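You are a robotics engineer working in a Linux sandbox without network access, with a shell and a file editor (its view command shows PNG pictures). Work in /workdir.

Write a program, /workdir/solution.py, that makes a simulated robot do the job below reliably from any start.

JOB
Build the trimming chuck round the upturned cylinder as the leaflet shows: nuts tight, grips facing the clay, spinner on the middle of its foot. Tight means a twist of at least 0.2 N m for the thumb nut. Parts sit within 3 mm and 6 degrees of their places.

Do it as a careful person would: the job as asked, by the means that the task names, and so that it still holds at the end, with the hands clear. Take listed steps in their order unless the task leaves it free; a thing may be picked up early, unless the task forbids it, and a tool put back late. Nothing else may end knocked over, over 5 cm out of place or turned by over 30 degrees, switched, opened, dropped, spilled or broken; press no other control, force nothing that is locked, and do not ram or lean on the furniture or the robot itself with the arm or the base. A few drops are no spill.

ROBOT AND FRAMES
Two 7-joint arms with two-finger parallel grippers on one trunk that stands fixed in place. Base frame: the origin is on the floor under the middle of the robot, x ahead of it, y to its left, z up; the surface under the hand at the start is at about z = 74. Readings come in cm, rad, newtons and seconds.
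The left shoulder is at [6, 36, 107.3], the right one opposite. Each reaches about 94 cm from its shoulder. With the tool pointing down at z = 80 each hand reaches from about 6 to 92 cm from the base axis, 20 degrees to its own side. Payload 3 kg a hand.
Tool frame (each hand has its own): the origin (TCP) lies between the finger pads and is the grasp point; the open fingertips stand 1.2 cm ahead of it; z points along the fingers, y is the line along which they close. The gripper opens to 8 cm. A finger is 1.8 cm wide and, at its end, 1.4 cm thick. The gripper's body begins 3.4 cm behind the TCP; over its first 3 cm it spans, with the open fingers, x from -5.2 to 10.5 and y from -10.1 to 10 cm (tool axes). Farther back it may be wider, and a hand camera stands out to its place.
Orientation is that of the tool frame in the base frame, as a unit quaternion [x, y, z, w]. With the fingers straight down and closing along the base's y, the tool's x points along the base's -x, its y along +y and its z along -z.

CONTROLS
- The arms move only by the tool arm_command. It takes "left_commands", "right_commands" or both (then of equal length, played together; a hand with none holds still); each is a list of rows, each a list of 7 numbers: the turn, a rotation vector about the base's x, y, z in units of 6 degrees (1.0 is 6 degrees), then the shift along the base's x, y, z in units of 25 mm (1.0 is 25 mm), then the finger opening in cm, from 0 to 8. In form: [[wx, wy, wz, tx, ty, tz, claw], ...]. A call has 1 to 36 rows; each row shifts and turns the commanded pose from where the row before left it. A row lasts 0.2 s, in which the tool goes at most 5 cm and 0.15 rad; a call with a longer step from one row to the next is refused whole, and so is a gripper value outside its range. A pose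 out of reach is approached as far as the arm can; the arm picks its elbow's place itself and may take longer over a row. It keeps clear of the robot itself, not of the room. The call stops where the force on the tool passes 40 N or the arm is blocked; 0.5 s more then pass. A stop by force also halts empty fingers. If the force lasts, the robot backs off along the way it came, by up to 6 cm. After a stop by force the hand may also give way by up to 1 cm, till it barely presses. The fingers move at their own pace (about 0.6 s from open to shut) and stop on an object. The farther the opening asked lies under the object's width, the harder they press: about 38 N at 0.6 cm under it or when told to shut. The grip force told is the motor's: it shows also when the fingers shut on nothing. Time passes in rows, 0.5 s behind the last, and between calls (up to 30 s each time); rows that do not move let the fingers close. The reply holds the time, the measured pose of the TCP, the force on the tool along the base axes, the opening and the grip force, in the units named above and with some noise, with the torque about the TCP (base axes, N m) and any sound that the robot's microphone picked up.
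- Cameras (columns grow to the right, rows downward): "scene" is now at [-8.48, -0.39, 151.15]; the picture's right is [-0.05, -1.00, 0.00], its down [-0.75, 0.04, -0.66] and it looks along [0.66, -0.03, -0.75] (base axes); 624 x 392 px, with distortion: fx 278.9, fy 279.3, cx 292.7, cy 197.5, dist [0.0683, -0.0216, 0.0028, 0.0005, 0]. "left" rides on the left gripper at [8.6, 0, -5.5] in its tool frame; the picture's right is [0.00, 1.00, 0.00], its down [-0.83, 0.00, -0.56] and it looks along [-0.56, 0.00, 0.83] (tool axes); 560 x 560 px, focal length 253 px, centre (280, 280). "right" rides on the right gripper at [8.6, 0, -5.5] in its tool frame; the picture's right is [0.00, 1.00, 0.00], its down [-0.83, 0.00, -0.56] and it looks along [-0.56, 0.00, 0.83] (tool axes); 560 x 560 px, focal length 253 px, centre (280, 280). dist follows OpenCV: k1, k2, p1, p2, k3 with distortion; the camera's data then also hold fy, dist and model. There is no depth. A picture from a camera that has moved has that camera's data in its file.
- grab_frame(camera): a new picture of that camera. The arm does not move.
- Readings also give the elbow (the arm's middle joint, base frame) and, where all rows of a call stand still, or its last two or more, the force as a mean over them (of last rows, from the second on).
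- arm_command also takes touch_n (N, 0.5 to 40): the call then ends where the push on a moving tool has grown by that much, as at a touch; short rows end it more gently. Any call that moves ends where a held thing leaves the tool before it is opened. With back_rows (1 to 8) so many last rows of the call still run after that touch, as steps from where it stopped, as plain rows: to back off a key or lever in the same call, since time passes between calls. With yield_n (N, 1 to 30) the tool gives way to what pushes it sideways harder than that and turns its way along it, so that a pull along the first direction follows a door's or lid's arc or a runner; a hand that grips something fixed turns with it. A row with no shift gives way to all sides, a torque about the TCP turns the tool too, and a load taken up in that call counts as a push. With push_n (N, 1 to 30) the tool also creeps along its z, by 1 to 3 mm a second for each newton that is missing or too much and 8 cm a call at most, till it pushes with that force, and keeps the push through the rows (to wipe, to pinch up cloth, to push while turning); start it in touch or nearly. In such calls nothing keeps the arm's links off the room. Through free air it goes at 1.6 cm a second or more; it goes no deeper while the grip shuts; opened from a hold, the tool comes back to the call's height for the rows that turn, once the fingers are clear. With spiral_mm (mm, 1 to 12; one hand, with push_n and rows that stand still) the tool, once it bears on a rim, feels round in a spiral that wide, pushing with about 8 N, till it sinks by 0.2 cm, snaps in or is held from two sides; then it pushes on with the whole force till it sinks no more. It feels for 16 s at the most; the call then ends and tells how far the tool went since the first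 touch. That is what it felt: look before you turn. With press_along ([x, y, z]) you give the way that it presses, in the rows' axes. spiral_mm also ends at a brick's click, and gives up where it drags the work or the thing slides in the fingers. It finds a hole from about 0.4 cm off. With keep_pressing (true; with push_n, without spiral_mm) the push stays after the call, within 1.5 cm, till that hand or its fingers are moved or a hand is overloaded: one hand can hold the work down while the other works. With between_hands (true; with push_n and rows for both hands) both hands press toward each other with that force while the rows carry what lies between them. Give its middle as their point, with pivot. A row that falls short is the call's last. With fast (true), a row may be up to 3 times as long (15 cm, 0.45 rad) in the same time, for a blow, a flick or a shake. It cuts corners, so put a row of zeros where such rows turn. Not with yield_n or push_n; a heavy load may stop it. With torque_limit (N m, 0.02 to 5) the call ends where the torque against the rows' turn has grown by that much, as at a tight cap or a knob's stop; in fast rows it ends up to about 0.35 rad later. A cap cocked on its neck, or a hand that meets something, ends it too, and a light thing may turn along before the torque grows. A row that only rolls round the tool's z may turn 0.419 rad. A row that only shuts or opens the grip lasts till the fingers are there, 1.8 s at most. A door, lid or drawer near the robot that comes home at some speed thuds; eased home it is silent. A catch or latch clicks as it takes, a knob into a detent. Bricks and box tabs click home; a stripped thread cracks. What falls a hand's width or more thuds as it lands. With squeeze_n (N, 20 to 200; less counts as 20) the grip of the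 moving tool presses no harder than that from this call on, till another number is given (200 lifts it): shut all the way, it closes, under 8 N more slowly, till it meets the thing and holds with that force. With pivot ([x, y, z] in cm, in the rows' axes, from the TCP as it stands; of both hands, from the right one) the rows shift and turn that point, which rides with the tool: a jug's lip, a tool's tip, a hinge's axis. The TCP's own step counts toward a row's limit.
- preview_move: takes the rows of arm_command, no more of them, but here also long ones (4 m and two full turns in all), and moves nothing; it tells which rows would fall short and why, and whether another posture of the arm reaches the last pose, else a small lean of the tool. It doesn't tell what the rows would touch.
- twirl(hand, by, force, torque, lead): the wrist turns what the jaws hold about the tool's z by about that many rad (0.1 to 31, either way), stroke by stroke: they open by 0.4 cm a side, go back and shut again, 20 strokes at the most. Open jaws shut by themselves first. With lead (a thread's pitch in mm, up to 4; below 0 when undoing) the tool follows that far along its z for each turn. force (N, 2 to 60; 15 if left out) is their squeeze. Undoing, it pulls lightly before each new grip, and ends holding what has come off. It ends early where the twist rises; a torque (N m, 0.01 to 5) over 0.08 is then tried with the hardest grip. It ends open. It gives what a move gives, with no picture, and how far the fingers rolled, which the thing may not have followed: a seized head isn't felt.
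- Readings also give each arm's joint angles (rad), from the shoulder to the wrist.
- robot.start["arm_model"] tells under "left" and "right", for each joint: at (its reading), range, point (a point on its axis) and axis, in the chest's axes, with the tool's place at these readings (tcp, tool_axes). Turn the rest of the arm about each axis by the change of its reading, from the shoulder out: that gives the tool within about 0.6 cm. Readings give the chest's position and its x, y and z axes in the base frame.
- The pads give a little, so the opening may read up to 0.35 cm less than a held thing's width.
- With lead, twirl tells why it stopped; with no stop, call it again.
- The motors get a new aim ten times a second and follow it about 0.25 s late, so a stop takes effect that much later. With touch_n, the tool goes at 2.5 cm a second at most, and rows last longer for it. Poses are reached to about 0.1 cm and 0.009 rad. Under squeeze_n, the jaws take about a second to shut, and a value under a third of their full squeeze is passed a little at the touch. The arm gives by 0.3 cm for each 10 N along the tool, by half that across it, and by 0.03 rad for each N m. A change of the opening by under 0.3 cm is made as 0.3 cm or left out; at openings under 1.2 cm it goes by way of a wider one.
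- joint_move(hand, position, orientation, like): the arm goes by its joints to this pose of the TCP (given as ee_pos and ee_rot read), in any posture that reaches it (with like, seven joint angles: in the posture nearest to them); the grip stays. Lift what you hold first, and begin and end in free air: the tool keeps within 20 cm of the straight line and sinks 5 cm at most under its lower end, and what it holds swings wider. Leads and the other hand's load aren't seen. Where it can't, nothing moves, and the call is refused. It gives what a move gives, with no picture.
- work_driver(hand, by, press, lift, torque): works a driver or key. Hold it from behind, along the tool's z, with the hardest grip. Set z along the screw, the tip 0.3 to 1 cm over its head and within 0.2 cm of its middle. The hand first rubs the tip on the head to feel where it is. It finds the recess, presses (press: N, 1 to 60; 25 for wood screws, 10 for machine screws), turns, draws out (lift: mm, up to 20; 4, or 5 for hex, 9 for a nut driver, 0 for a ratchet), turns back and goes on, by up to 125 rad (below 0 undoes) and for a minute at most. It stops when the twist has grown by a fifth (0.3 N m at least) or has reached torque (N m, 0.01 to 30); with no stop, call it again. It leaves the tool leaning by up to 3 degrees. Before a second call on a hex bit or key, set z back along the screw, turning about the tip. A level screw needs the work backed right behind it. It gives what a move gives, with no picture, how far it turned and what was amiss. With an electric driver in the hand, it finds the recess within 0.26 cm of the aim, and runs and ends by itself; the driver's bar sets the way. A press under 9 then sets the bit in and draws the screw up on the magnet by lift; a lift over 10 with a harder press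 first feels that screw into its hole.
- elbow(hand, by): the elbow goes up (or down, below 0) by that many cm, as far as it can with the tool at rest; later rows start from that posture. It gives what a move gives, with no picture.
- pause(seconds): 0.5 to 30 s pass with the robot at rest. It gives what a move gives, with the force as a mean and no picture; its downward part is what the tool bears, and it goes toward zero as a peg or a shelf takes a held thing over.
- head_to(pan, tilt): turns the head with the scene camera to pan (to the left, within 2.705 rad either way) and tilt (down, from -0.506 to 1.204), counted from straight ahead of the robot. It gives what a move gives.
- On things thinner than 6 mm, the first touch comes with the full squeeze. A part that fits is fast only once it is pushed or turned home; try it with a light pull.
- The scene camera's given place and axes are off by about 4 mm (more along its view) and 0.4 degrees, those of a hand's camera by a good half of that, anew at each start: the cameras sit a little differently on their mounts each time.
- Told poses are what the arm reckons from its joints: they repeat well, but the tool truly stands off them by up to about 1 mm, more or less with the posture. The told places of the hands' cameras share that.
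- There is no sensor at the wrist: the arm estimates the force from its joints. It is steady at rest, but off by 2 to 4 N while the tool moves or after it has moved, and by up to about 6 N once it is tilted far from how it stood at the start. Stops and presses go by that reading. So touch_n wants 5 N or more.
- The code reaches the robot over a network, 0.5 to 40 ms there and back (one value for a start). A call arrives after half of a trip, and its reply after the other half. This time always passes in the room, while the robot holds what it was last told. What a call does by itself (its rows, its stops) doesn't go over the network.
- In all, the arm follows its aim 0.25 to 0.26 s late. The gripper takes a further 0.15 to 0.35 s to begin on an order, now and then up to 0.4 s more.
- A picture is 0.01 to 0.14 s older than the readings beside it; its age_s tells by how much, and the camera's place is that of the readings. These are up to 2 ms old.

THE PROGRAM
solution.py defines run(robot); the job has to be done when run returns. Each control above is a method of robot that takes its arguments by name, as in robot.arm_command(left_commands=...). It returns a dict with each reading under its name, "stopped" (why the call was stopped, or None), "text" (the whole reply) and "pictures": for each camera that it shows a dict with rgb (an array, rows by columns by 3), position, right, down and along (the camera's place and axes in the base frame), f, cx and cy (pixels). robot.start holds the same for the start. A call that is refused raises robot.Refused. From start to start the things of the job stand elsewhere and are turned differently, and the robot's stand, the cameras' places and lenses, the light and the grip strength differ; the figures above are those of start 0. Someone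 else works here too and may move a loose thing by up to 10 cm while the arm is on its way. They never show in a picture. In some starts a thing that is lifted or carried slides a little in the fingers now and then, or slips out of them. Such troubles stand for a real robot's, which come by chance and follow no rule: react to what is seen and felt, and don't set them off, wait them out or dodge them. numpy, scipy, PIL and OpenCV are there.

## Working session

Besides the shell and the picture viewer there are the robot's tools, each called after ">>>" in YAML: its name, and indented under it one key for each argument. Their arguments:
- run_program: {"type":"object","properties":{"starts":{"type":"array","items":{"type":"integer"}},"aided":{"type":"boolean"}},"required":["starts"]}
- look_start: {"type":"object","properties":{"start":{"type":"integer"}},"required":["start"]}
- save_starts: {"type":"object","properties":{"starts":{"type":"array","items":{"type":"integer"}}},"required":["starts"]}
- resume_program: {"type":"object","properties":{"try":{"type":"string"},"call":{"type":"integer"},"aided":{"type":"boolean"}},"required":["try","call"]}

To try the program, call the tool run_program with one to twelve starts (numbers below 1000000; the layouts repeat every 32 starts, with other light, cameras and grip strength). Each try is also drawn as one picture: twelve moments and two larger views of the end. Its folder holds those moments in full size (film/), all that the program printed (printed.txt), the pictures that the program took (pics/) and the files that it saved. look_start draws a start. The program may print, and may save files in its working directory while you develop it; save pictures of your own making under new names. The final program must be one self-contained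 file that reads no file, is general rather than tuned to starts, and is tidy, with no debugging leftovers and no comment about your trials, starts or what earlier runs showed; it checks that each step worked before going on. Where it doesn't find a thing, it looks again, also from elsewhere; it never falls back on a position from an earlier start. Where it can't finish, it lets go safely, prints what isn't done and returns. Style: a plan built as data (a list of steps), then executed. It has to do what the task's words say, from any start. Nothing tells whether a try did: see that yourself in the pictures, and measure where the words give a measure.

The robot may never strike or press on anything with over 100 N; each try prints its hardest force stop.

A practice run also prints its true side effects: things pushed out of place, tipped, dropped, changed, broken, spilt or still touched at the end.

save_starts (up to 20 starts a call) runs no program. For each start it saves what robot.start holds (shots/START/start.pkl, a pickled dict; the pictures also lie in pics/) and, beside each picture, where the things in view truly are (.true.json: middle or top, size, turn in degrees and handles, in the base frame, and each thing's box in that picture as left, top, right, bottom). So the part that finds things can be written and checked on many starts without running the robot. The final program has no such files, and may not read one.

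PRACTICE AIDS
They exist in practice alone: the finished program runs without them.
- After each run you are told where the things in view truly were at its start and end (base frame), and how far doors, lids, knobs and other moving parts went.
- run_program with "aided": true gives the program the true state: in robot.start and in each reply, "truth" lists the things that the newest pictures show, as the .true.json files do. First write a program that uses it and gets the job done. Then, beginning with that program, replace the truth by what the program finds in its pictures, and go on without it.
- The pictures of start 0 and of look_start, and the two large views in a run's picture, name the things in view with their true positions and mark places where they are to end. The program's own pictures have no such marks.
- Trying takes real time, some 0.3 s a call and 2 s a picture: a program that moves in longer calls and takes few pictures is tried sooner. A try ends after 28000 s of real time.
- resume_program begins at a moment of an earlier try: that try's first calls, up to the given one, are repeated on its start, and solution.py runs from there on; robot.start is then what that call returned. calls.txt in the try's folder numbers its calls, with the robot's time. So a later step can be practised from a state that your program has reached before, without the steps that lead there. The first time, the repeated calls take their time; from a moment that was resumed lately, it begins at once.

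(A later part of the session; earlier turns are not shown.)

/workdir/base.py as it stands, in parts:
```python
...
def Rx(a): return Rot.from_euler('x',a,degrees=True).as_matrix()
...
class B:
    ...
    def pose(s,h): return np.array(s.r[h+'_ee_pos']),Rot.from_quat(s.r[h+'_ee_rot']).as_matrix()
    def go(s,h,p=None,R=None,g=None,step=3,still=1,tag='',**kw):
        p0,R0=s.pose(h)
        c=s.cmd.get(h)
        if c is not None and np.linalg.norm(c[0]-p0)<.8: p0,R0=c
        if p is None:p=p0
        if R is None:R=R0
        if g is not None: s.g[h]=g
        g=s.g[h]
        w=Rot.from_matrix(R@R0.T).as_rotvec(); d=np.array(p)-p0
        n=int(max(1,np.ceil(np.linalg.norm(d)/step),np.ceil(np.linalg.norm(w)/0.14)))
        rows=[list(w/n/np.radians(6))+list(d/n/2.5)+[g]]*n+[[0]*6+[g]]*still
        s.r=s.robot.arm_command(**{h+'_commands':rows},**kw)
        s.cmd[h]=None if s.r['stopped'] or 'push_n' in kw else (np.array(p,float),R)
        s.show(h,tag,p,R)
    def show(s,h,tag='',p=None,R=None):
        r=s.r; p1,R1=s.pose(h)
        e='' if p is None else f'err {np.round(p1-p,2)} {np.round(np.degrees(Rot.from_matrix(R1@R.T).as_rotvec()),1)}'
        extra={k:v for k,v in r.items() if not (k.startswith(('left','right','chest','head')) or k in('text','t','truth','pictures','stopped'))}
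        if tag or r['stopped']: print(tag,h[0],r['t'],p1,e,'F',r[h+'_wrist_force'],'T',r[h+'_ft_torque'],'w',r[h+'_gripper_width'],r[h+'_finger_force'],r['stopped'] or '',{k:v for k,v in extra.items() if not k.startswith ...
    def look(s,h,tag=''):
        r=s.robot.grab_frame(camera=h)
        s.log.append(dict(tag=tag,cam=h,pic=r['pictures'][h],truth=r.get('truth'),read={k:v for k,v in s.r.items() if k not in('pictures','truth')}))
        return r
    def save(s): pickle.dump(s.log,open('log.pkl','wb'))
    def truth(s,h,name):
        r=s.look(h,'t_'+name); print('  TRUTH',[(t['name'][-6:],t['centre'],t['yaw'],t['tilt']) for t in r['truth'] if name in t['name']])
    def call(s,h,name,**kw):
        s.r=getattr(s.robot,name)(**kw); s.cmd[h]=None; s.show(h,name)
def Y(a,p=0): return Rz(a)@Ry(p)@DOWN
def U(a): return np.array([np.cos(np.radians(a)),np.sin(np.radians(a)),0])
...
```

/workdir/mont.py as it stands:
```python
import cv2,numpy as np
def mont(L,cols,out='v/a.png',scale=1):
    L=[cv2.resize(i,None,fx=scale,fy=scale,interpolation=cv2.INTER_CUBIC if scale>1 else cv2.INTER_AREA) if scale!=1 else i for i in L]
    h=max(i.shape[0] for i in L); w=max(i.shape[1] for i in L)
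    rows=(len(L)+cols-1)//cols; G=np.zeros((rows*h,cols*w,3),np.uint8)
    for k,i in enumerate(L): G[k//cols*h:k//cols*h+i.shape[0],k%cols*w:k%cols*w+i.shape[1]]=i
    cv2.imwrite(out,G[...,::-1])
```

View /workdir/v/a.png

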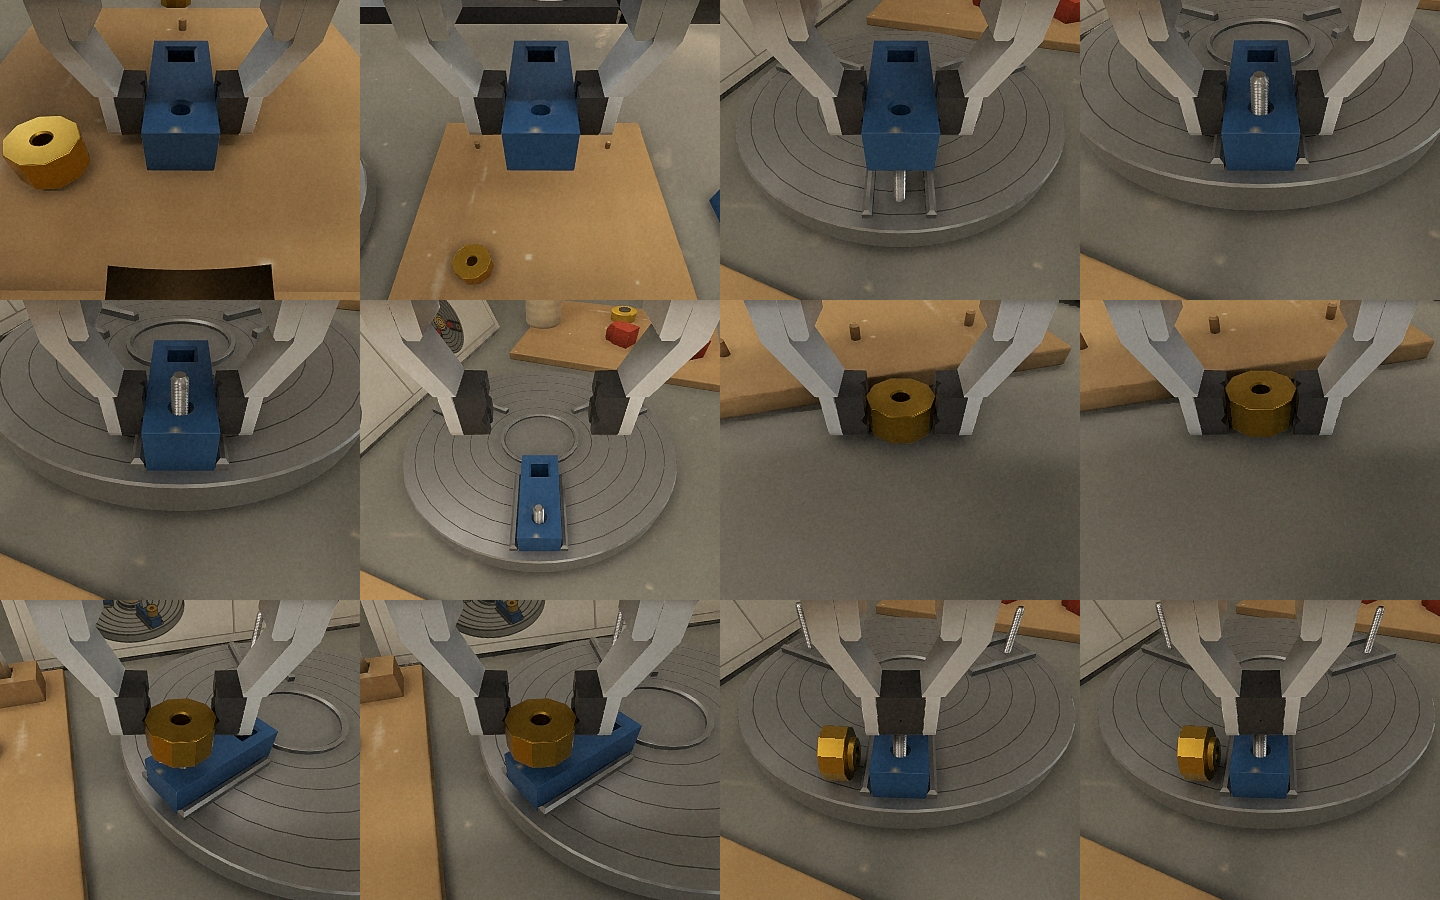

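```bash
cd /workdir
python3 - <<'E'
s=open('/workdir/base.py').read()
s=s.replace("if c is not None and np.linalg.norm(c[0]-p0)<.8: p0,R0=c","if c is not None and np.linalg.norm(c[0]-p0)<.15: p0,R0=c[0]*.7+p0*.3,c[1]")
s=s.replace("if not k.startswith('stopped')","if not k.startswith('stop')").replace("r['stopped'] or ''","(r['stopped'] or '')[:110]")
open('/workdir/base.py','w').write(s)
E
sed -n 14,20p runs/007_start2/calls.txt
cat base.py - > solution.py <<'E'
def run(robot):
    b=B(robot); P=np.array([66.43,9.02,76.2]); L='left'; a=111.6
    S=P+9.4*U(a)
    b.go(L,[49.6,34,86],Y(56-72),g=4.0); b.go(L,[49.6,34,78]); b.go(L,[49.6,34,75.55],step=1,tag='at nut'); b.go(L,g=0,still=2,tag='grip'); b.look(L,'held')
    b.go(L,[49.6,34,85],tag='lift'); b.truth(L,'nut')
    b.go(L,S+7*Z,Y(0)); b.go(L,S+5.2*Z,tag='hover'); b.truth(L,'nut')
    b.go(L,S+3*Z,step=.2,touch_n=5,still=0,tag='down'); b.truth(L,'nut')
    b.call(L,'twirl',hand=L,by=6.3,lead=1,torque=0.3); b.truth(L,'nut')
    b.call(L,'twirl',hand=L,by=31,lead=1,torque=0.3); b.truth(L,'nut')
    b.save()
E
```

```text
14 21.1 s grab_frame
15 23.1 s arm_command
16 24.5 s arm_command
17 24.5 s grab_frame
18 26.9 s arm_command
19 28.8 s arm_command
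20 29.7 s arm_command
```

>>> resume_program:
  try: "runs/007_start2"
  call: 17
  aided: true

```text
start 2: the program ran to its end; ended at 122 s after 16 calls; force stops 0; side effects: none; picture: runs/008_start2/film.png
truly, at the start (base frame, cm): chuck plate middle [66.4, 9.0, 76.6], turned -98.0 degrees; chuck slider middle [89.8, 34.2, 74.9], turned 29.0 degrees; chuck rod middle [76.0, 41.0, 77.9], turned -90.0 degrees; rubber grip middle [64.2, -15.4, 75.9], turned 155.0 degrees; chuck slider middle [66.0, 34.5, 75.8], turned 0.0 degrees; chuck rod middle [76.0, 34.5, 77.9], turned -90.0 degrees; rubber grip middle [55.3, -15.4, 75.9], turned 132.0 degrees; chuck slider middle [65.8, 50.9, 74.9], turned -179.0 degrees; chuck rod middle [76.0, 28.0, 77.9], turned -90.0 degrees; rubber grip middle [39.9, -12.0, 75.0], turned 52.0 degrees; rim cushion middle [82.0, -31.2, 74.5], turned -10.0 degrees; leather-hard cylinder middle [76.6, -17.9, 79.1], turned -101.0 degrees; trimming spinner middle [65.4, -23.3, 75.6], turned -86.0 degrees; thumb nut middle [73.1, 46.5, 75.2], turned 174.0 degrees; thumb nut middle [49.6, 34.0, 74.7], turned 56.0 degrees; thumb nut middle [69.3, 29.7, 75.6], turned 40.0 degrees
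truly, at the end (base frame, cm): chuck plate middle [66.4, 9.0, 76.6], turned -98.0 degrees; chuck rod middle [76.0, 41.0, 77.9], turned -90.0 degrees; rubber grip middle [64.2, -15.4, 75.9], turned 155.0 degrees; chuck slider middle [63.6, 15.8, 77.1], turned 112.0 degrees; rubber grip middle [55.3, -15.4, 75.9], turned 132.0 degrees; chuck slider middle [65.8, 50.9, 74.9], turned -179.0 degrees; rubber grip middle [39.9, -12.0, 75.0], turned 52.0 degrees; rim cushion middle [82.0, -31.2, 74.5], turned -10.0 degrees; leather-hard cylinder middle [76.6, -17.9, 79.1], turned -101.0 degrees; trimming spinner middle [65.4, -23.3, 75.6], turned -86.0 degrees; thumb nut middle [73.1, 46.5, 75.2], turned 174.0 degrees; thumb nut middle [62.9, 17.8, 79.0], turned -169.0 degrees; thumb nut middle [69.3, 29.7, 75.6], turned 40.0 degrees; slider board middle [66.0, 34.5, 75.3], turned -90.0 degrees; trimming board middle [64.5, -18.4, 74.4], turned -86.0 degrees; trimming chuck leaflet middle [91.7, 6.6, 87.3], turned -89.0 degrees
at nut l 29.6 [49.62 34.02 75.53] err [ 0.02  0.02 -0.02] [ 0.1  0.1 -0.1] F [-0.9, -0.4, 1.1] T [0.01, -0.1, -0.01] w 3.97 0.1  
grip l 31.3 [49.62 34.02 75.53] err [ 0.01  0.01 -0.01] [ 0.1 -0.  -0.1] F [-1.3, -0.1, 0.5] T [-0.02, -0.11, 0.0] w 2.53 36.5  
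lift l 32.9 [49.56 34.03 85.  ] err [-0.04  0.03  0.  ] [ 0.1  0.1 -0.1] F [-1.3, -0.6, -3.1] T [0.08, -0.23, 0.02] w 2.53 36.0  
  TRUTH [('mb nut', [73.1, 46.5, 75.2], 174.0, 90), ('mb nut', [49.5, 34.1, 84.2], 56.0, 0), ('mb nut', [69.3, 29.7, 75.6], 40.0, 0)]
hover l 36.3 [62.98 17.77 81.46] err [0.01 0.01 0.06] [ 0.  -0.2 -0.3] F [-0.8, -0.6, -1.3] T [0.0, -0.1, 0.09] w 2.53 35.9  
  TRUTH [('mb nut', [73.1, 46.5, 75.2], 174.0, 90), ('mb nut', [62.9, 17.8, 80.7], 72.0, 0), ('mb nut', [69.3, 29.7, 75.6], 40.0, 0)]
down l 38.6 [62.98 17.76 80.15] err [0.01 0.   0.95] [ 0.  -0.2 -0.3] F [-1.2, -1.3, -0.6] T [0.13, -0.13, -0.05] w 2.53 36.1 stopped in row 9 (left hand): the force on the tool changed by as much as was asked; the commanded pose now li 
  TRUTH [('mb nut', [73.1, 46.5, 75.2], 174.0, 90), ('mb nut', [62.9, 17.8, 79.3], 72.0, 0), ('mb nut', [69.3, 29.7, 75.6], 40.0, 0)]
twirl l 58.1 [62.98 17.78 80.04]  F [-1.3, -0.9, -0.2] T [0.0, -0.1, 0.0] w 3.96 0.1  {'fingers rolled': 6.301, 'strokes': 3}
  TRUTH [('mb nut', [73.1, 46.5, 75.2], 174.0, 90), ('mb nut', [62.9, 17.8, 79.2], 71.0, 0), ('mb nut', [69.3, 29.7, 75.6], 40.0, 0)]
twirl l 121.5 [62.91 17.77 79.87]  F [-0.8, -1.2, -0.4] T [0.04, -0.09, 0.09] w 4.06 0.1  {'fingers rolled': 16.755, 'strokes': 6}
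  TRUTH [('mb nut', [73.1, 46.5, 75.2], 174.0, 90), ('mb nut', [62.9, 17.8, 79.0], -169.0, 0), ('mb nut', [69.3, 29.7, 75.6], 40.0, 0)]
```

```bash
cd /workdir; tail -3 runs/008_start2/calls.txt; head -3 runs/008_start2/calls.txt
cat base.py - > solution.py <<'E'
def run(robot):
    b=B(robot); P=np.array([66.43,9.02,76.2]); L='left'; a=111.6; R='right'
    S=P+9.4*U(a)
    b.g[L]=4; t=time.time()
    b.call(L,'twirl',hand=L,by=31,lead=1,torque=0.3); print(time.time()-t,b.r['text'][-200:]); b.truth(L,'nut')
    if not b.r['stopped']:
        b.call(L,'twirl',hand=L,by=31,lead=1,torque=0.3); print(b.r['text'][-200:]); b.truth(L,'nut')
    b.go(L,S+12*Z); b.go(L,[70,34.5,90],Y(0),g=3.5)
    b.go(L,[76,34.5,86]);b.go(L,[76,34.5,80.3],step=1);b.go(L,g=0,still=2,tag='grip');b.look(L,'held')
    b.go(L,[76,34.5,90],step=1,tag='lift'); b.truth(L,'rod')
    T=P+5.4*U(a)
    b.go(L,T+12*Z,Y(a-180)); b.go(L,T+7.9*Z,tag='hover'); b.truth(L,'rod')
    b.go(L,T+5*Z,step=.2,touch_n=6,still=0,tag='down'); b.truth(L,'rod')
    b.go(L,still=8,push_n=15,tag='push'); b.truth(L,'rod')
    b.go(L,g=3.5,still=2); b.go(L,T+14*Z); b.truth(L,'rod')
    b.go(L,[55,45,100],Y(0))
    b.go(R,[82,-31.2,90],Y(0),g=8); b.go(R,[82,-31.2,78]); b.go(R,[82,-31.2,75.4],step=1,tag='at cushion'); b.go(R,g=0,still=2,squeeze_n=20,tag='grip'); b.look(R,'held')
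    b.go(R,[82,-31.2,90]); b.truth(R,'cushion')
    b.go(R,P+14*Z,Y(22)); b.go(R,P+3*Z); b.truth(R,'cushion')
    b.go(R,P+1.0*Z,step=.2,touch_n=6,still=0,tag='down'); b.truth(R,'cushion')
    b.go(R,g=6.8,still=2); b.go(R,P+14*Z); b.truth(R,'cushion')
    b.go(R,[76.6,-17.9,92],Y(0),g=8); b.go(R,[76.6,-17.9,82.3],step=1); b.go(R,g=5.35,still=3,tag='grip'); b.look(R,'held')
    b.go(R,[76.6,-17.9,93]); b.truth(R,'cyl')
    b.go(R,P+17*Z,Y(22)); b.go(R,P+9.5*Z);  b.truth(R,'cyl')
    b.go(R,P+8*Z,step=.2,touch_n=5,still=0,tag='down'); b.truth(R,'cyl')
    b.go(R,g=7,still=2); b.go(R,P+16*Z); b.truth(R,'cyl')
    b.save()
E
```

```text
31 58.1 s grab_frame
32 121.5 s twirl
33 121.6 s grab_frame
1 3.2 s arm_command
2 6.3 s arm_command
3 8.3 s arm_command
```

>>> resume_program:
  try: "runs/008_start2"
  call: 33
  aided: true

```text
start 2: the program ran to its end; ended at 289 s after 52 calls; force stops 0; side effects: none; picture: runs/009_start2/film.png
truly, at the start (base frame, cm): chuck plate middle [66.4, 9.0, 76.6], turned -98.0 degrees; chuck slider middle [89.8, 34.2, 74.9], turned 29.0 degrees; chuck rod middle [76.0, 41.0, 77.9], turned -90.0 degrees; rubber grip middle [64.2, -15.4, 75.9], turned 155.0 degrees; chuck slider middle [66.0, 34.5, 75.8], turned 0.0 degrees; chuck rod middle [76.0, 34.5, 77.9], turned -90.0 degrees; rubber grip middle [55.3, -15.4, 75.9], turned 132.0 degrees; chuck slider middle [65.8, 50.9, 74.9], turned -179.0 degrees; chuck rod middle [76.0, 28.0, 77.9], turned -90.0 degrees; rubber grip middle [39.9, -12.0, 75.0], turned 52.0 degrees; rim cushion middle [82.0, -31.2, 74.5], turned -10.0 degrees; leather-hard cylinder middle [76.6, -17.9, 79.1], turned -101.0 degrees; trimming spinner middle [65.4, -23.3,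 75.6], turned -86.0 degrees; thumb nut middle [73.1, 46.5, 75.2], turned 174.0 degrees; thumb nut middle [49.6, 34.0, 74.7], turned 56.0 degrees; thumb nut middle [69.3, 29.7, 75.6], turned 40.0 degrees
truly, at the end (base frame, cm): chuck plate middle [66.4, 9.1, 76.6], turned -98.0 degrees; chuck slider middle [89.8, 34.2, 74.9], turned 29.0 degrees; chuck rod middle [76.0, 41.0, 77.9], turned -90.0 degrees; rubber grip middle [64.2, -15.4, 75.9], turned 155.0 degrees; chuck slider middle [63.6, 15.9, 77.1], turned 112.0 degrees; chuck rod middle [64.3, 14.1, 79.2], turned -158.0 degrees; rubber grip middle [55.3, -15.4, 75.9], turned 132.0 degrees; chuck slider middle [65.8, 50.9, 74.9], turned -179.0 degrees; chuck rod middle [76.0, 28.0, 77.9], turned -90.0 degrees; rubber grip middle [39.9, -12.0, 75.0], turned 52.0 degrees; rim cushion middle [66.6, 8.9, 76.9], turned 12.0 degrees; leather-hard cylinder middle [76.6, -17.9, 79.1], turned -101.0 degrees; trimming spinner middle [65.4, -23.3, 75.6], turned -86.0 degrees; thumb nut middle [73.1, 46.5, 75.2], turned 174.0 degrees; thumb nut middle [62.8, 17.9, 78.7], turned 55.0 degrees; thumb nut middle [69.3, 29.7, 75.6], turned 40.0 degrees
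.9] T [0.05, 0.11, 0.12] w 1.15 35.9  
lift l 235.4 [75.98 34.5  89.98] err [-0.02  0.   -0.02] [0.  0.1 0.1] F [-1.3, 0.1, -1.7] T [-0.07, 0.02, -0.07] w 1.15 36.1  
  TRUTH [('ck rod', [76.0, 41.0, 77.9], -90.0, 0), ('ck rod', [76.0, 34.5, 87.6], -90.0, 0), ('ck rod', [76.0, 28.0, 77.9], -90.0, 0)]
hover l 239.3 [64.47 14.12 84.13] err [0.03 0.08 0.03] [-0.1 -0.2  0. ] F [0.6, -1.3, -0.4] T [0.11, 0.21, -0.14] w 1.15 35.8  
  TRUTH [('ck rod', [76.0, 41.0, 77.9], -90.0, 0), ('ck rod', [64.5, 14.1, 81.7], -158.0, 0), ('ck rod', [76.0, 28.0, 77.9], -90.0, 0)]
down l 241.0 [64.46 14.1  83.34] err [0.02 0.06 2.14] [-0.2 -0.   0. ] F [-1.7, -2.9, 0.2] T [0.18, 0.01, -0.05] w 1.15 36.3 stopped in row 6 (left hand): the force on the tool changed by as much as was asked; the commanded pose now li 
  TRUTH [('ck rod', [76.0, 41.0, 77.9], -90.0, 0), ('ck rod', [64.5, 14.1, 80.9], -158.0, 0), ('ck rod', [76.0, 28.0, 77.9], -90.0, 0)]
push l 243.4 [64.41 14.06 82.84] err [-0.05 -0.04 -0.5 ] [0. 0. 0.] F [0.2, -2.1, -0.3] T [0.02, 0.0, -0.06] w 1.15 36.1  
  TRUTH [('ck rod', [76.0, 41.0, 77.9], -90.0, 0), ('ck rod', [64.4, 14.0, 80.2], -158.0, 1), ('ck rod', [76.0, 28.0, 77.9], -90.0, 0)]
  TRUTH [('ck rod', [76.0, 41.0, 77.9], -90.0, 0), ('ck rod', [64.3, 14.0, 79.2], -158.0, 0), ('ck rod', [76.0, 28.0, 77.9], -90.0, 0)]
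at cushion r 255.2 [ 82.   -31.25  75.44] err [ 0.   -0.05  0.04] [0. 0. 0.] F [2.4, 0.1, -0.6] T [-0.03, 0.31, -0.02] w 8.0 0.0  
grip r 257.5 [ 82.01 -31.25  75.42] err [ 0.01 -0.04  0.01] [0. 0. 0.] F [2.1, 0.2, -0.6] T [-0.01, 0.25, -0.03] w 5.42 19.8  
  TRUTH [('ushion', [82.0, -31.2, 89.1], -10.0, 1)]
  TRUTH [('ushion', [66.6, 8.9, 78.3], 12.0, 1)]
down r 266.3 [66.58  8.85 78.77] err [ 0.15 -0.17  1.57] [ 0.3  0.1 -0.1] F [5.3, -3.7, 2.5] T [0.23, 0.44, -0.04] w 5.41 19.7 stopped in row 5 (right hand): the force on the tool changed by as much as was asked; the commanded pose now l 
  TRUTH [('ushion', [66.6, 8.9, 77.9], 12.0, 0)]
  TRUTH [('ushion', [66.6, 8.9, 76.9], 12.0, 3)]
grip r 278.1 [ 76.58 -17.89  82.35] err [-0.01  0.01  0.04] [-0.1  0.1  0.2] F [2.3, -1.0, 1.0] T [0.21, 0.25, 0.02] w 5.51 0.2  
  TRUTH [('linder', [76.6, -17.9, 79.1], -101.0, 0)]
  TRUTH [('linder', [76.6, -17.9, 79.1], -101.0, 0)]
down r 286.2 [66.44  9.   84.2 ] err [ 0.01 -0.02  0.  ] [-0.4  0.  -0.1] F [2.3, -0.8, 1.2] T [0.11, 0.27, -0.01] w 5.51 0.0  
  TRUTH [('linder', [76.6, -17.9, 79.1], -101.0, 0)]
  TRUTH [('linder', [76.6, -17.9, 79.1], -101.0, 0)]
```

```bash
cd /workdir; head -18 runs/009_start2/printed.txt | cut -c1-260;  python3 -c "
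import pickle,glob
from mont import *
L=pickle.load(open('runs/009_start2/log.pkl','rb'))
print([l['tag'] for l in L])
mont([l['pic']['rgb'][::-1,::-1][70:370,100:460] for l in L][1:16],5)
"
```

```text
twirl l 185.0 [62.9  17.76 79.76]  F [-2.1, -0.7, -1.8] T [-0.04, -0.26, 0.01] w 3.96 0.1  {'fingers rolled': 15.708, 'strokes': 6}
64.15649509429932 ]
right_elbow: [13.3, -34.21, 139.1]
chest position: [0.0, 0.01, 107.3]
chest axes: [[1.0, 0.0, 0.0], [0.0, 1.0, 0.0], [0.0, 0.0, 1.0]]
head pan, tilt: [0.124, 0.845]
fingers rolled: 15.708
strokes: 6
  TRUTH [('mb nut', [73.1, 46.5, 75.2], 174.0, 90), ('mb nut', [62.9, 17.8, 78.7], 60.0, 0), ('mb nut', [69.3, 29.7, 75.6], 40.0, 0)]
twirl l 222.8 [62.87 17.86 79.78]  F [0.6, -0.3, -0.2] T [0.0, 0.2, -0.05] w 3.85 0.2 the twist at the wrist rose to the torque asked for {'fingers rolled': 3.857, 'strokes': 4}
.01, 107.3]
chest axes: [[1.0, 0.0, 0.0], [0.0, 1.0, 0.0], [0.0, 0.0, 1.0]]
head pan, tilt: [0.124, 0.845]
fingers rolled: 3.857
strokes: 4
stopped: the twist at the wrist rose to the torque asked for
  TRUTH [('mb nut', [73.1, 46.5, 75.2], 174.0, 90), ('mb nut', [62.8, 17.8, 78.7], 55.0, 0), ('mb nut', [69.3, 29.7, 75.6], 40.0, 0)]
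grip l 232.6 [75.97 34.52 80.32] err [-0.02  0.01  0.01] [0.  0.1 0.1] F [-0.3, -0.3, 0.9] T [0.05, 0.11, 0.12] w 1.15 35.9  
['t_nut', 't_nut', 'held', 't_rod', 't_rod', 't_rod', 't_rod', 't_rod', 'held', 't_cushion', 't_cushion', 't_cushion', 't_cushion', 'held', 't_cyl', 't_cyl', 't_cyl', 't_cyl']
```

View /workdir/v/a.png

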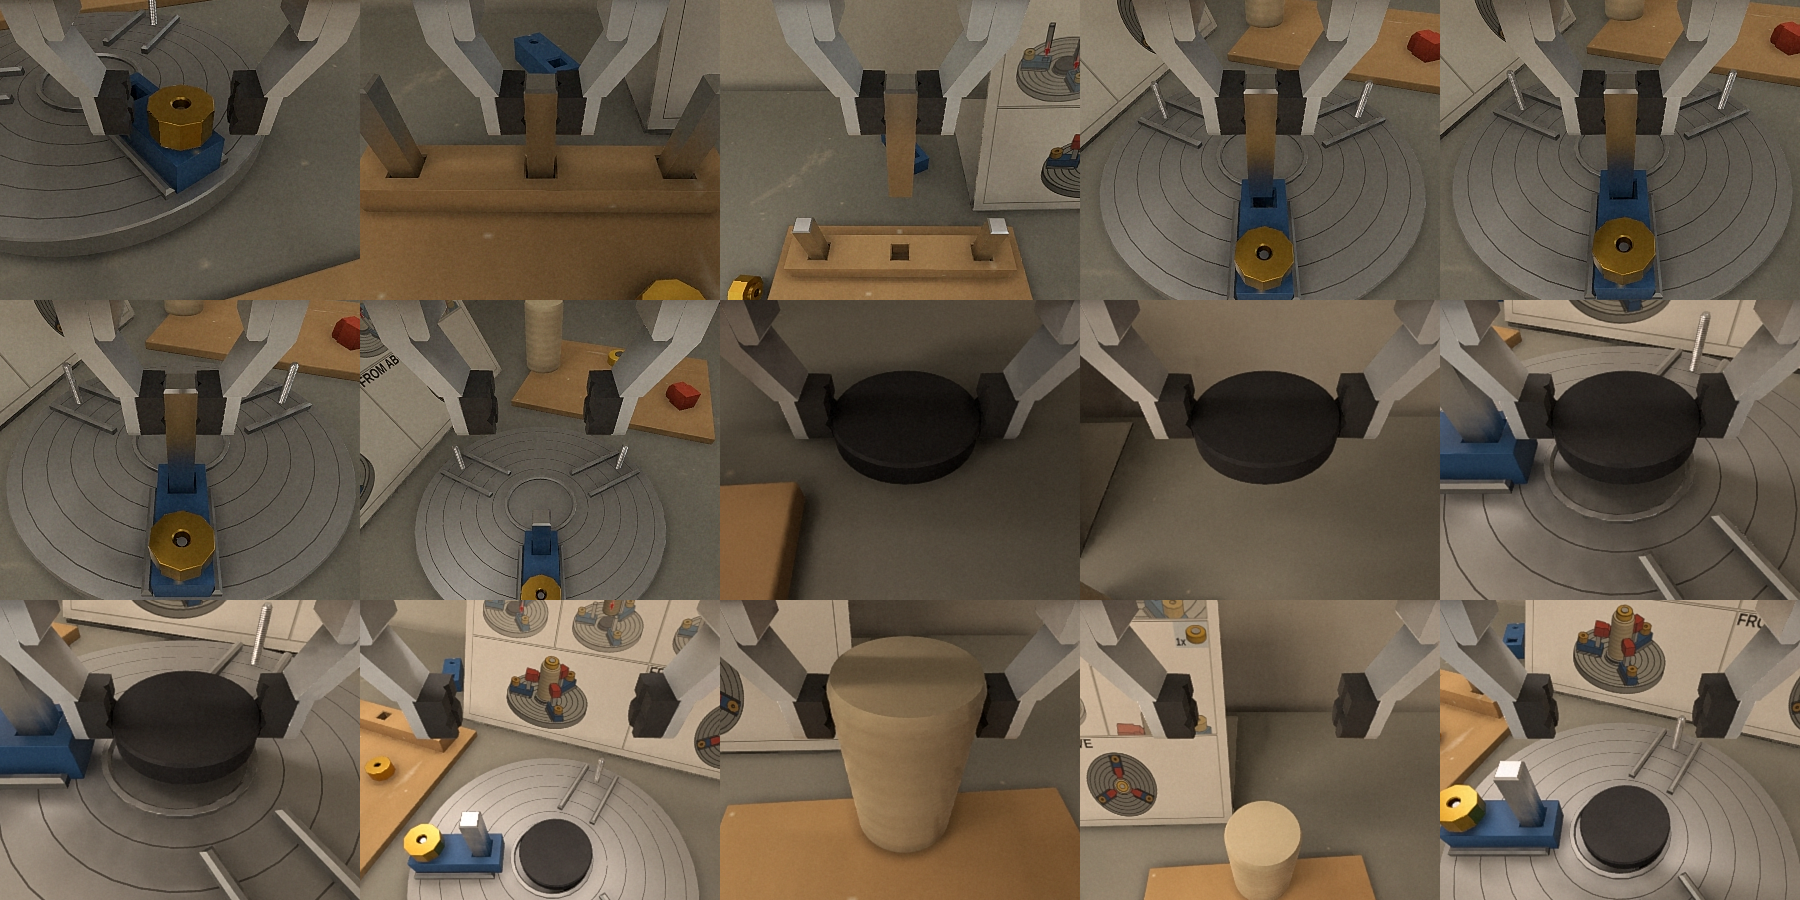

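```bash
cd /workdir
grep -n "" runs/009_start2/calls.txt | sed -n 58,72p
cat base.py - > solution.py <<'E'
def run(robot):
    b=B(robot); P=np.array([66.43,9.1,76.2]); L='left'; a=111.6; R='right'
    b.go(R,P+14*Z,Y(a-60)); b.go(R,P+3*Z); b.truth(R,'cushion')
    b.go(R,P+1.3*Z,step=.2,touch_n=6,still=0,tag='down'); b.truth(R,'cushion')
    b.go(R,g=6.1,still=2,tag='open'); b.truth(R,'cushion'); b.go(R,P+14*Z); b.truth(R,'cushion')
    b.go(R,[76.6,-17.9,92],Y(0),g=8); b.go(R,[76.6,-17.9,82.6],step=1); b.go(R,g=0,still=3,squeeze_n=20,tag='grip'); b.look(R,'held')
    b.go(R,[76.6,-17.9,93]); b.truth(R,'cyl')
    b.go(R,P+17*Z,Y(22)); b.go(R,P+9.8*Z);  b.truth(R,'cyl')
    b.go(R,P+8*Z,step=.2,touch_n=5,still=0,tag='down'); b.truth(R,'cyl')
    b.go(R,g=7,still=2); b.go(R,P+16*Z); b.truth(R,'cyl')
    G=np.array([55.3,-15.4,75.9])+.7*U(132)
    b.go(R,G+15*Z,Y(-48),g=4);b.go(R,G+3*Z);b.go(R,G+.8*Z,step=1);b.go(R,g=0,still=3,squeeze_n=200,tag='grip');b.look(R,'held')
    b.go(R,[48,-5,100],Y(0)); b.go(L,[45,20,98],Y(-90)); b.go(L,[48,8,99],Y(-90,-55)); b.look(L,'side')
    b.go(R,[48,-5,100],Rx(70)@Y(0)); b.look(L,'under')
    b.go(R,[48,-5,100],Y(0));b.go(R,[48,-5,100],Y(90)); b.look(L,'side')
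    b.go(L,[45,30,100],Y(-90));b.go(L,[50,40,100],Y(0))
    T=P+5.4*U(a)
    b.go(R,T+14*Z,Y(a-180)); b.go(R,T+8.5*Z,tag='hover'); b.truth(R,'grip')
    b.go(R,T+5.5*Z,step=.2,touch_n=6,still=0,tag='down'); b.truth(R,'grip')
    b.save()
E
```

```text
58:58 253.8 s arm_command
59:59 255.2 s arm_command
60:60 257.5 s arm_command
61:61 257.6 s grab_frame
62:62 259.3 s arm_command
63:63 259.4 s grab_frame
64:64 263.1 s arm_command
65:65 264.6 s arm_command
66:66 264.7 s grab_frame
67:67 266.3 s arm_command
68:68 266.3 s grab_frame
69:69 268.7 s arm_command
70:70 270.2 s arm_command
71:71 270.3 s grab_frame
72:72 273.0 s arm_command
```

>>> resume_program:
  try: "runs/009_start2"
  call: 64
  aided: true

```text
start 2: the program ran to its end; ended at 328 s after 44 calls; force stops 0; side effects: tc grip1 is still touched; picture: runs/010_start2/film.png
truly, at the start (base frame, cm): chuck plate middle [66.4, 9.0, 76.6], turned -98.0 degrees; chuck slider middle [89.8, 34.2, 74.9], turned 29.0 degrees; chuck rod middle [76.0, 41.0, 77.9], turned -90.0 degrees; rubber grip middle [64.2, -15.4, 75.9], turned 155.0 degrees; chuck slider middle [66.0, 34.5, 75.8], turned 0.0 degrees; chuck rod middle [76.0, 34.5, 77.9], turned -90.0 degrees; rubber grip middle [55.3, -15.4, 75.9], turned 132.0 degrees; chuck slider middle [65.8, 50.9, 74.9], turned -179.0 degrees; chuck rod middle [76.0, 28.0, 77.9], turned -90.0 degrees; rubber grip middle [39.9, -12.0, 75.0], turned 52.0 degrees; rim cushion middle [82.0, -31.2, 74.5], turned -10.0 degrees; leather-hard cylinder middle [76.6, -17.9, 79.1], turned -101.0 degrees; trimming spinner middle [65.4, -23.3, 75.6], turned -86.0 degrees; thumb nut middle [73.1, 46.5, 75.2], turned 174.0 degrees; thumb nut middle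 [49.6, 34.0, 74.7], turned 56.0 degrees; thumb nut middle [69.3, 29.7, 75.6], turned 40.0 degrees
truly, at the end (base frame, cm): chuck plate middle [66.4, 9.1, 76.6], turned -98.0 degrees; chuck slider middle [89.8, 34.2, 74.9], turned 29.0 degrees; chuck rod middle [76.0, 41.0, 77.9], turned -90.0 degrees; rubber grip middle [64.2, -15.4, 75.9], turned 155.0 degrees; chuck slider middle [63.6, 15.8, 77.1], turned 112.0 degrees; chuck rod middle [64.4, 14.0, 79.2], turned -158.0 degrees; rubber grip middle [64.7, 13.6, 83.1], turned 112.0 degrees; chuck slider middle [65.8, 50.9, 74.9], turned -179.0 degrees; rubber grip middle [39.9, -12.0, 75.0], turned 52.0 degrees; rim cushion middle [66.4, 9.1, 76.7], turned 41.0 degrees; leather-hard cylinder middle [66.5, 9.1, 81.4], turned -79.0 degrees; trimming spinner middle [65.4, -23.3, 75.6], turned -86.0 degrees; thumb nut middle [73.1, 46.5, 75.2], turned 174.0 degrees; thumb nut middle [62.8, 17.8, 78.7], turned 55.0 degrees; thumb nut middle [69.3, 29.7, 75.6], turned 40.0 degrees; slider board middle [66.0, 34.5, 75.3], turned -90.0 degrees
  TRUTH [('ushion', [66.4, 9.1, 78.4], 42.0, 1)]
down r 267.5 [66.42  9.08 79.21] err [-0.01 -0.02  1.71] [0.2 0.2 0.2] F [2.0, -0.6, 0.4] T [0.09, 0.19, 0.02] w 5.42 20.5 stopped in row 3 (right hand): the force on the tool changed by as much as was asked; the commanded pose now l 
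  TRUTH [('ushion', [66.4, 9.1, 78.3], 42.0, 1)]
open r 269.1 [66.42  9.08 79.21] err [0. 0. 0.] [-0.   0.  -0.5] F [2.3, 0.2, -0.1] T [0.0, 0.23, 0.04] w 6.12 0.0  
  TRUTH [('ushion', [66.4, 9.1, 76.7], 41.0, 0)]
  TRUTH [('ushion', [66.4, 9.1, 76.7], 41.0, 0)]
grip r 278.9 [ 76.63 -17.94  82.61] err [ 0.02 -0.03  0.01] [-0.2  0.1 -0.5] F [2.7, -0.4, 1.0] T [0.12, 0.3, 0.04] w 5.36 18.1  
  TRUTH [('linder', [76.6, -17.9, 89.5], -101.0, 0)]
  TRUTH [('linder', [66.5, 9.0, 82.5], -79.0, 0)]
down r 287.2 [66.46  9.11 84.9 ] err [0.03 0.01 0.7 ] [-0.  -0.4 -0.4] F [2.4, -1.0, -0.4] T [0.22, 0.18, 0.1] w 5.36 18.3 stopped in row 10 (right hand): the force on the tool changed by as much as was asked; the commanded pose now  
  TRUTH [('linder', [66.5, 9.1, 81.4], -79.0, 0)]
  TRUTH [('linder', [66.5, 9.1, 81.4], -79.0, 0)]
grip r 297.6 [ 54.83 -14.9   76.72] err [-0.   -0.01  0.02] [ 0.1  0.3 -0. ] F [2.6, -1.2, 2.2] T [0.15, 0.21, 0.03] w 2.24 36.5  
hover r 325.3 [64.4  14.17 84.74] err [-0.04  0.05  0.04] [0.4 0.3 0.3] F [2.8, -0.5, -0.3] T [0.04, 0.28, 0.03] w 2.24 36.2  
  TRUTH [('r grip', [64.2, -15.4, 75.9], 155.0, 0), ('r grip', [64.7, 13.5, 83.9], 112.0, 1), ('r grip', [39.9, -12.0, 75.0], 52.0, 0)]
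down r 327.5 [64.47 14.23 83.95] err [0.03 0.11 2.25] [0.2 0.3 0.3] F [2.1, -0.4, 0.9] T [-0.02, 0.23, -0.01] w 2.24 36.5 stopped in row 8 (right hand): the force on the tool changed by as much as was asked; the commanded pose now l 
  TRUTH [('r grip', [64.2, -15.4, 75.9], 155.0, 0), ('r grip', [64.7, 13.6, 83.1], 112.0, 1), ('r grip', [39.9, -12.0, 75.0], 52.0, 0)]
```

```bash
cd /workdir; cut -c1-200 runs/010_start2/printed.txt | head -14;  python3 -c "
import pickle,glob
from mont import *
L=pickle.load(open('runs/010_start2/log.pkl','rb'))
print([l['tag'] for l in L])
mont([L[i]['pic']['rgb'][::-1,::-1][70:370,100:460] for i in (1,2,3,7,8,9,10,11,12,13,14)],4,scale=1.25)
"
```

```text
  TRUTH [('ushion', [66.4, 9.1, 78.4], 42.0, 1)]
down r 267.5 [66.42  9.08 79.21] err [-0.01 -0.02  1.71] [0.2 0.2 0.2] F [2.0, -0.6, 0.4] T [0.09, 0.19, 0.02] w 5.42 20.5 stopped in row 3 (right hand): the force on the tool changed by as much as wa
  TRUTH [('ushion', [66.4, 9.1, 78.3], 42.0, 1)]
open r 269.1 [66.42  9.08 79.21] err [0. 0. 0.] [-0.   0.  -0.5] F [2.3, 0.2, -0.1] T [0.0, 0.23, 0.04] w 6.12 0.0  
  TRUTH [('ushion', [66.4, 9.1, 76.7], 41.0, 0)]
  TRUTH [('ushion', [66.4, 9.1, 76.7], 41.0, 0)]
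grip r 278.9 [ 76.63 -17.94  82.61] err [ 0.02 -0.03  0.01] [-0.2  0.1 -0.5] F [2.7, -0.4, 1.0] T [0.12, 0.3, 0.04] w 5.36 18.1  
  TRUTH [('linder', [76.6, -17.9, 89.5], -101.0, 0)]
  TRUTH [('linder', [66.5, 9.0, 82.5], -79.0, 0)]
down r 287.2 [66.46  9.11 84.9 ] err [0.03 0.01 0.7 ] [-0.  -0.4 -0.4] F [2.4, -1.0, -0.4] T [0.22, 0.18, 0.1] w 5.36 18.3 stopped in row 10 (right hand): the force on the tool changed by as much as w
  TRUTH [('linder', [66.5, 9.1, 81.4], -79.0, 0)]
  TRUTH [('linder', [66.5, 9.1, 81.4], -79.0, 0)]
grip r 297.6 [ 54.83 -14.9   76.72] err [-0.   -0.01  0.02] [ 0.1  0.3 -0. ] F [2.6, -1.2, 2.2] T [0.15, 0.21, 0.03] w 2.24 36.5  
hover r 325.3 [64.4  14.17 84.74] err [-0.04  0.05  0.04] [0.4 0.3 0.3] F [2.8, -0.5, -0.3] T [0.04, 0.28, 0.03] w 2.24 36.2  
['t_cushion', 't_cushion', 't_cushion', 't_cushion', 'held', 't_cyl', 't_cyl', 't_cyl', 't_cyl', 'held', 'side', 'under', 'side', 't_grip', 't_grip']
```

View /workdir/v/a.png

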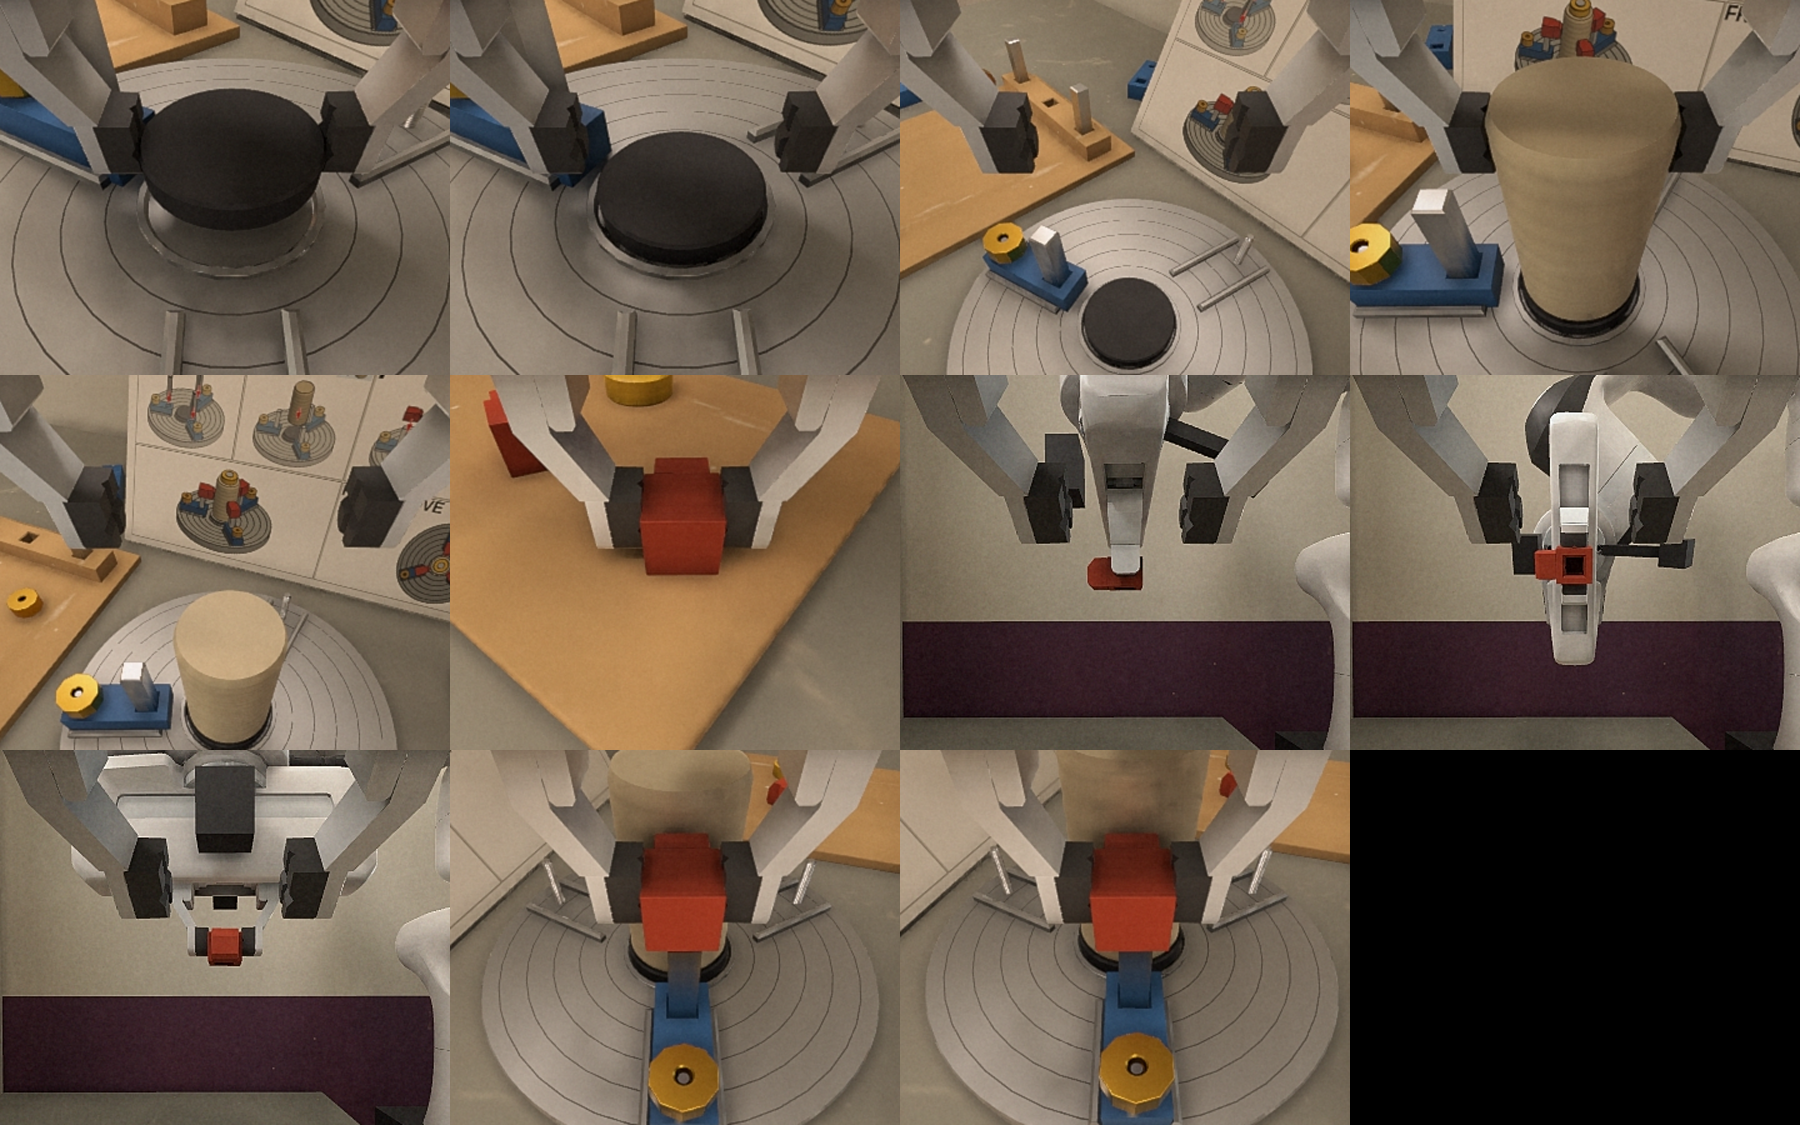

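```bash
cd /workdir; tail -1 runs/010_start2/calls.txt
cat base.py - > solution.py <<'E'
def run(robot):
    b=B(robot); P=np.array([66.43,9.1,76.2]); L='left'; a=111.6; R='right'
    T=P+5.4*U(a)
    for k in range(9):
        p=b.pose(R)[0]; b.go(R,p-.2*Z,step=.1,still=2,tag='dn')
        if b.r['right_wrist_force'][2]>25: break
    b.truth(R,'grip')
    b.go(R,g=3.4,still=2,tag='open'); b.truth(R,'grip'); b.go(R,T+14*Z); b.truth(R,'grip')
    b.go(R,[65.4,-23.3,92],Y(0),g=5.5);b.go(R,[65.4,-23.3,78]); b.go(R,[65.4,-23.3,76.35],step=1); b.go(R,g=0,still=3,squeeze_n=20,tag='grip'); b.look(R,'held')
    b.go(R,[65.4,-23.3,90]); b.go(R,P+13*Z,Y(22)); b.truth(R,'spin')
    b.go(R,P+10*Z,step=.2,touch_n=5,still=0,tag='down'); b.truth(R,'spin')
    b.go(R,g=5,still=2); b.go(R,P+19*Z); b.truth(R,'')
    b.save()
E
```

```text
108 327.5 s grab_frame
```

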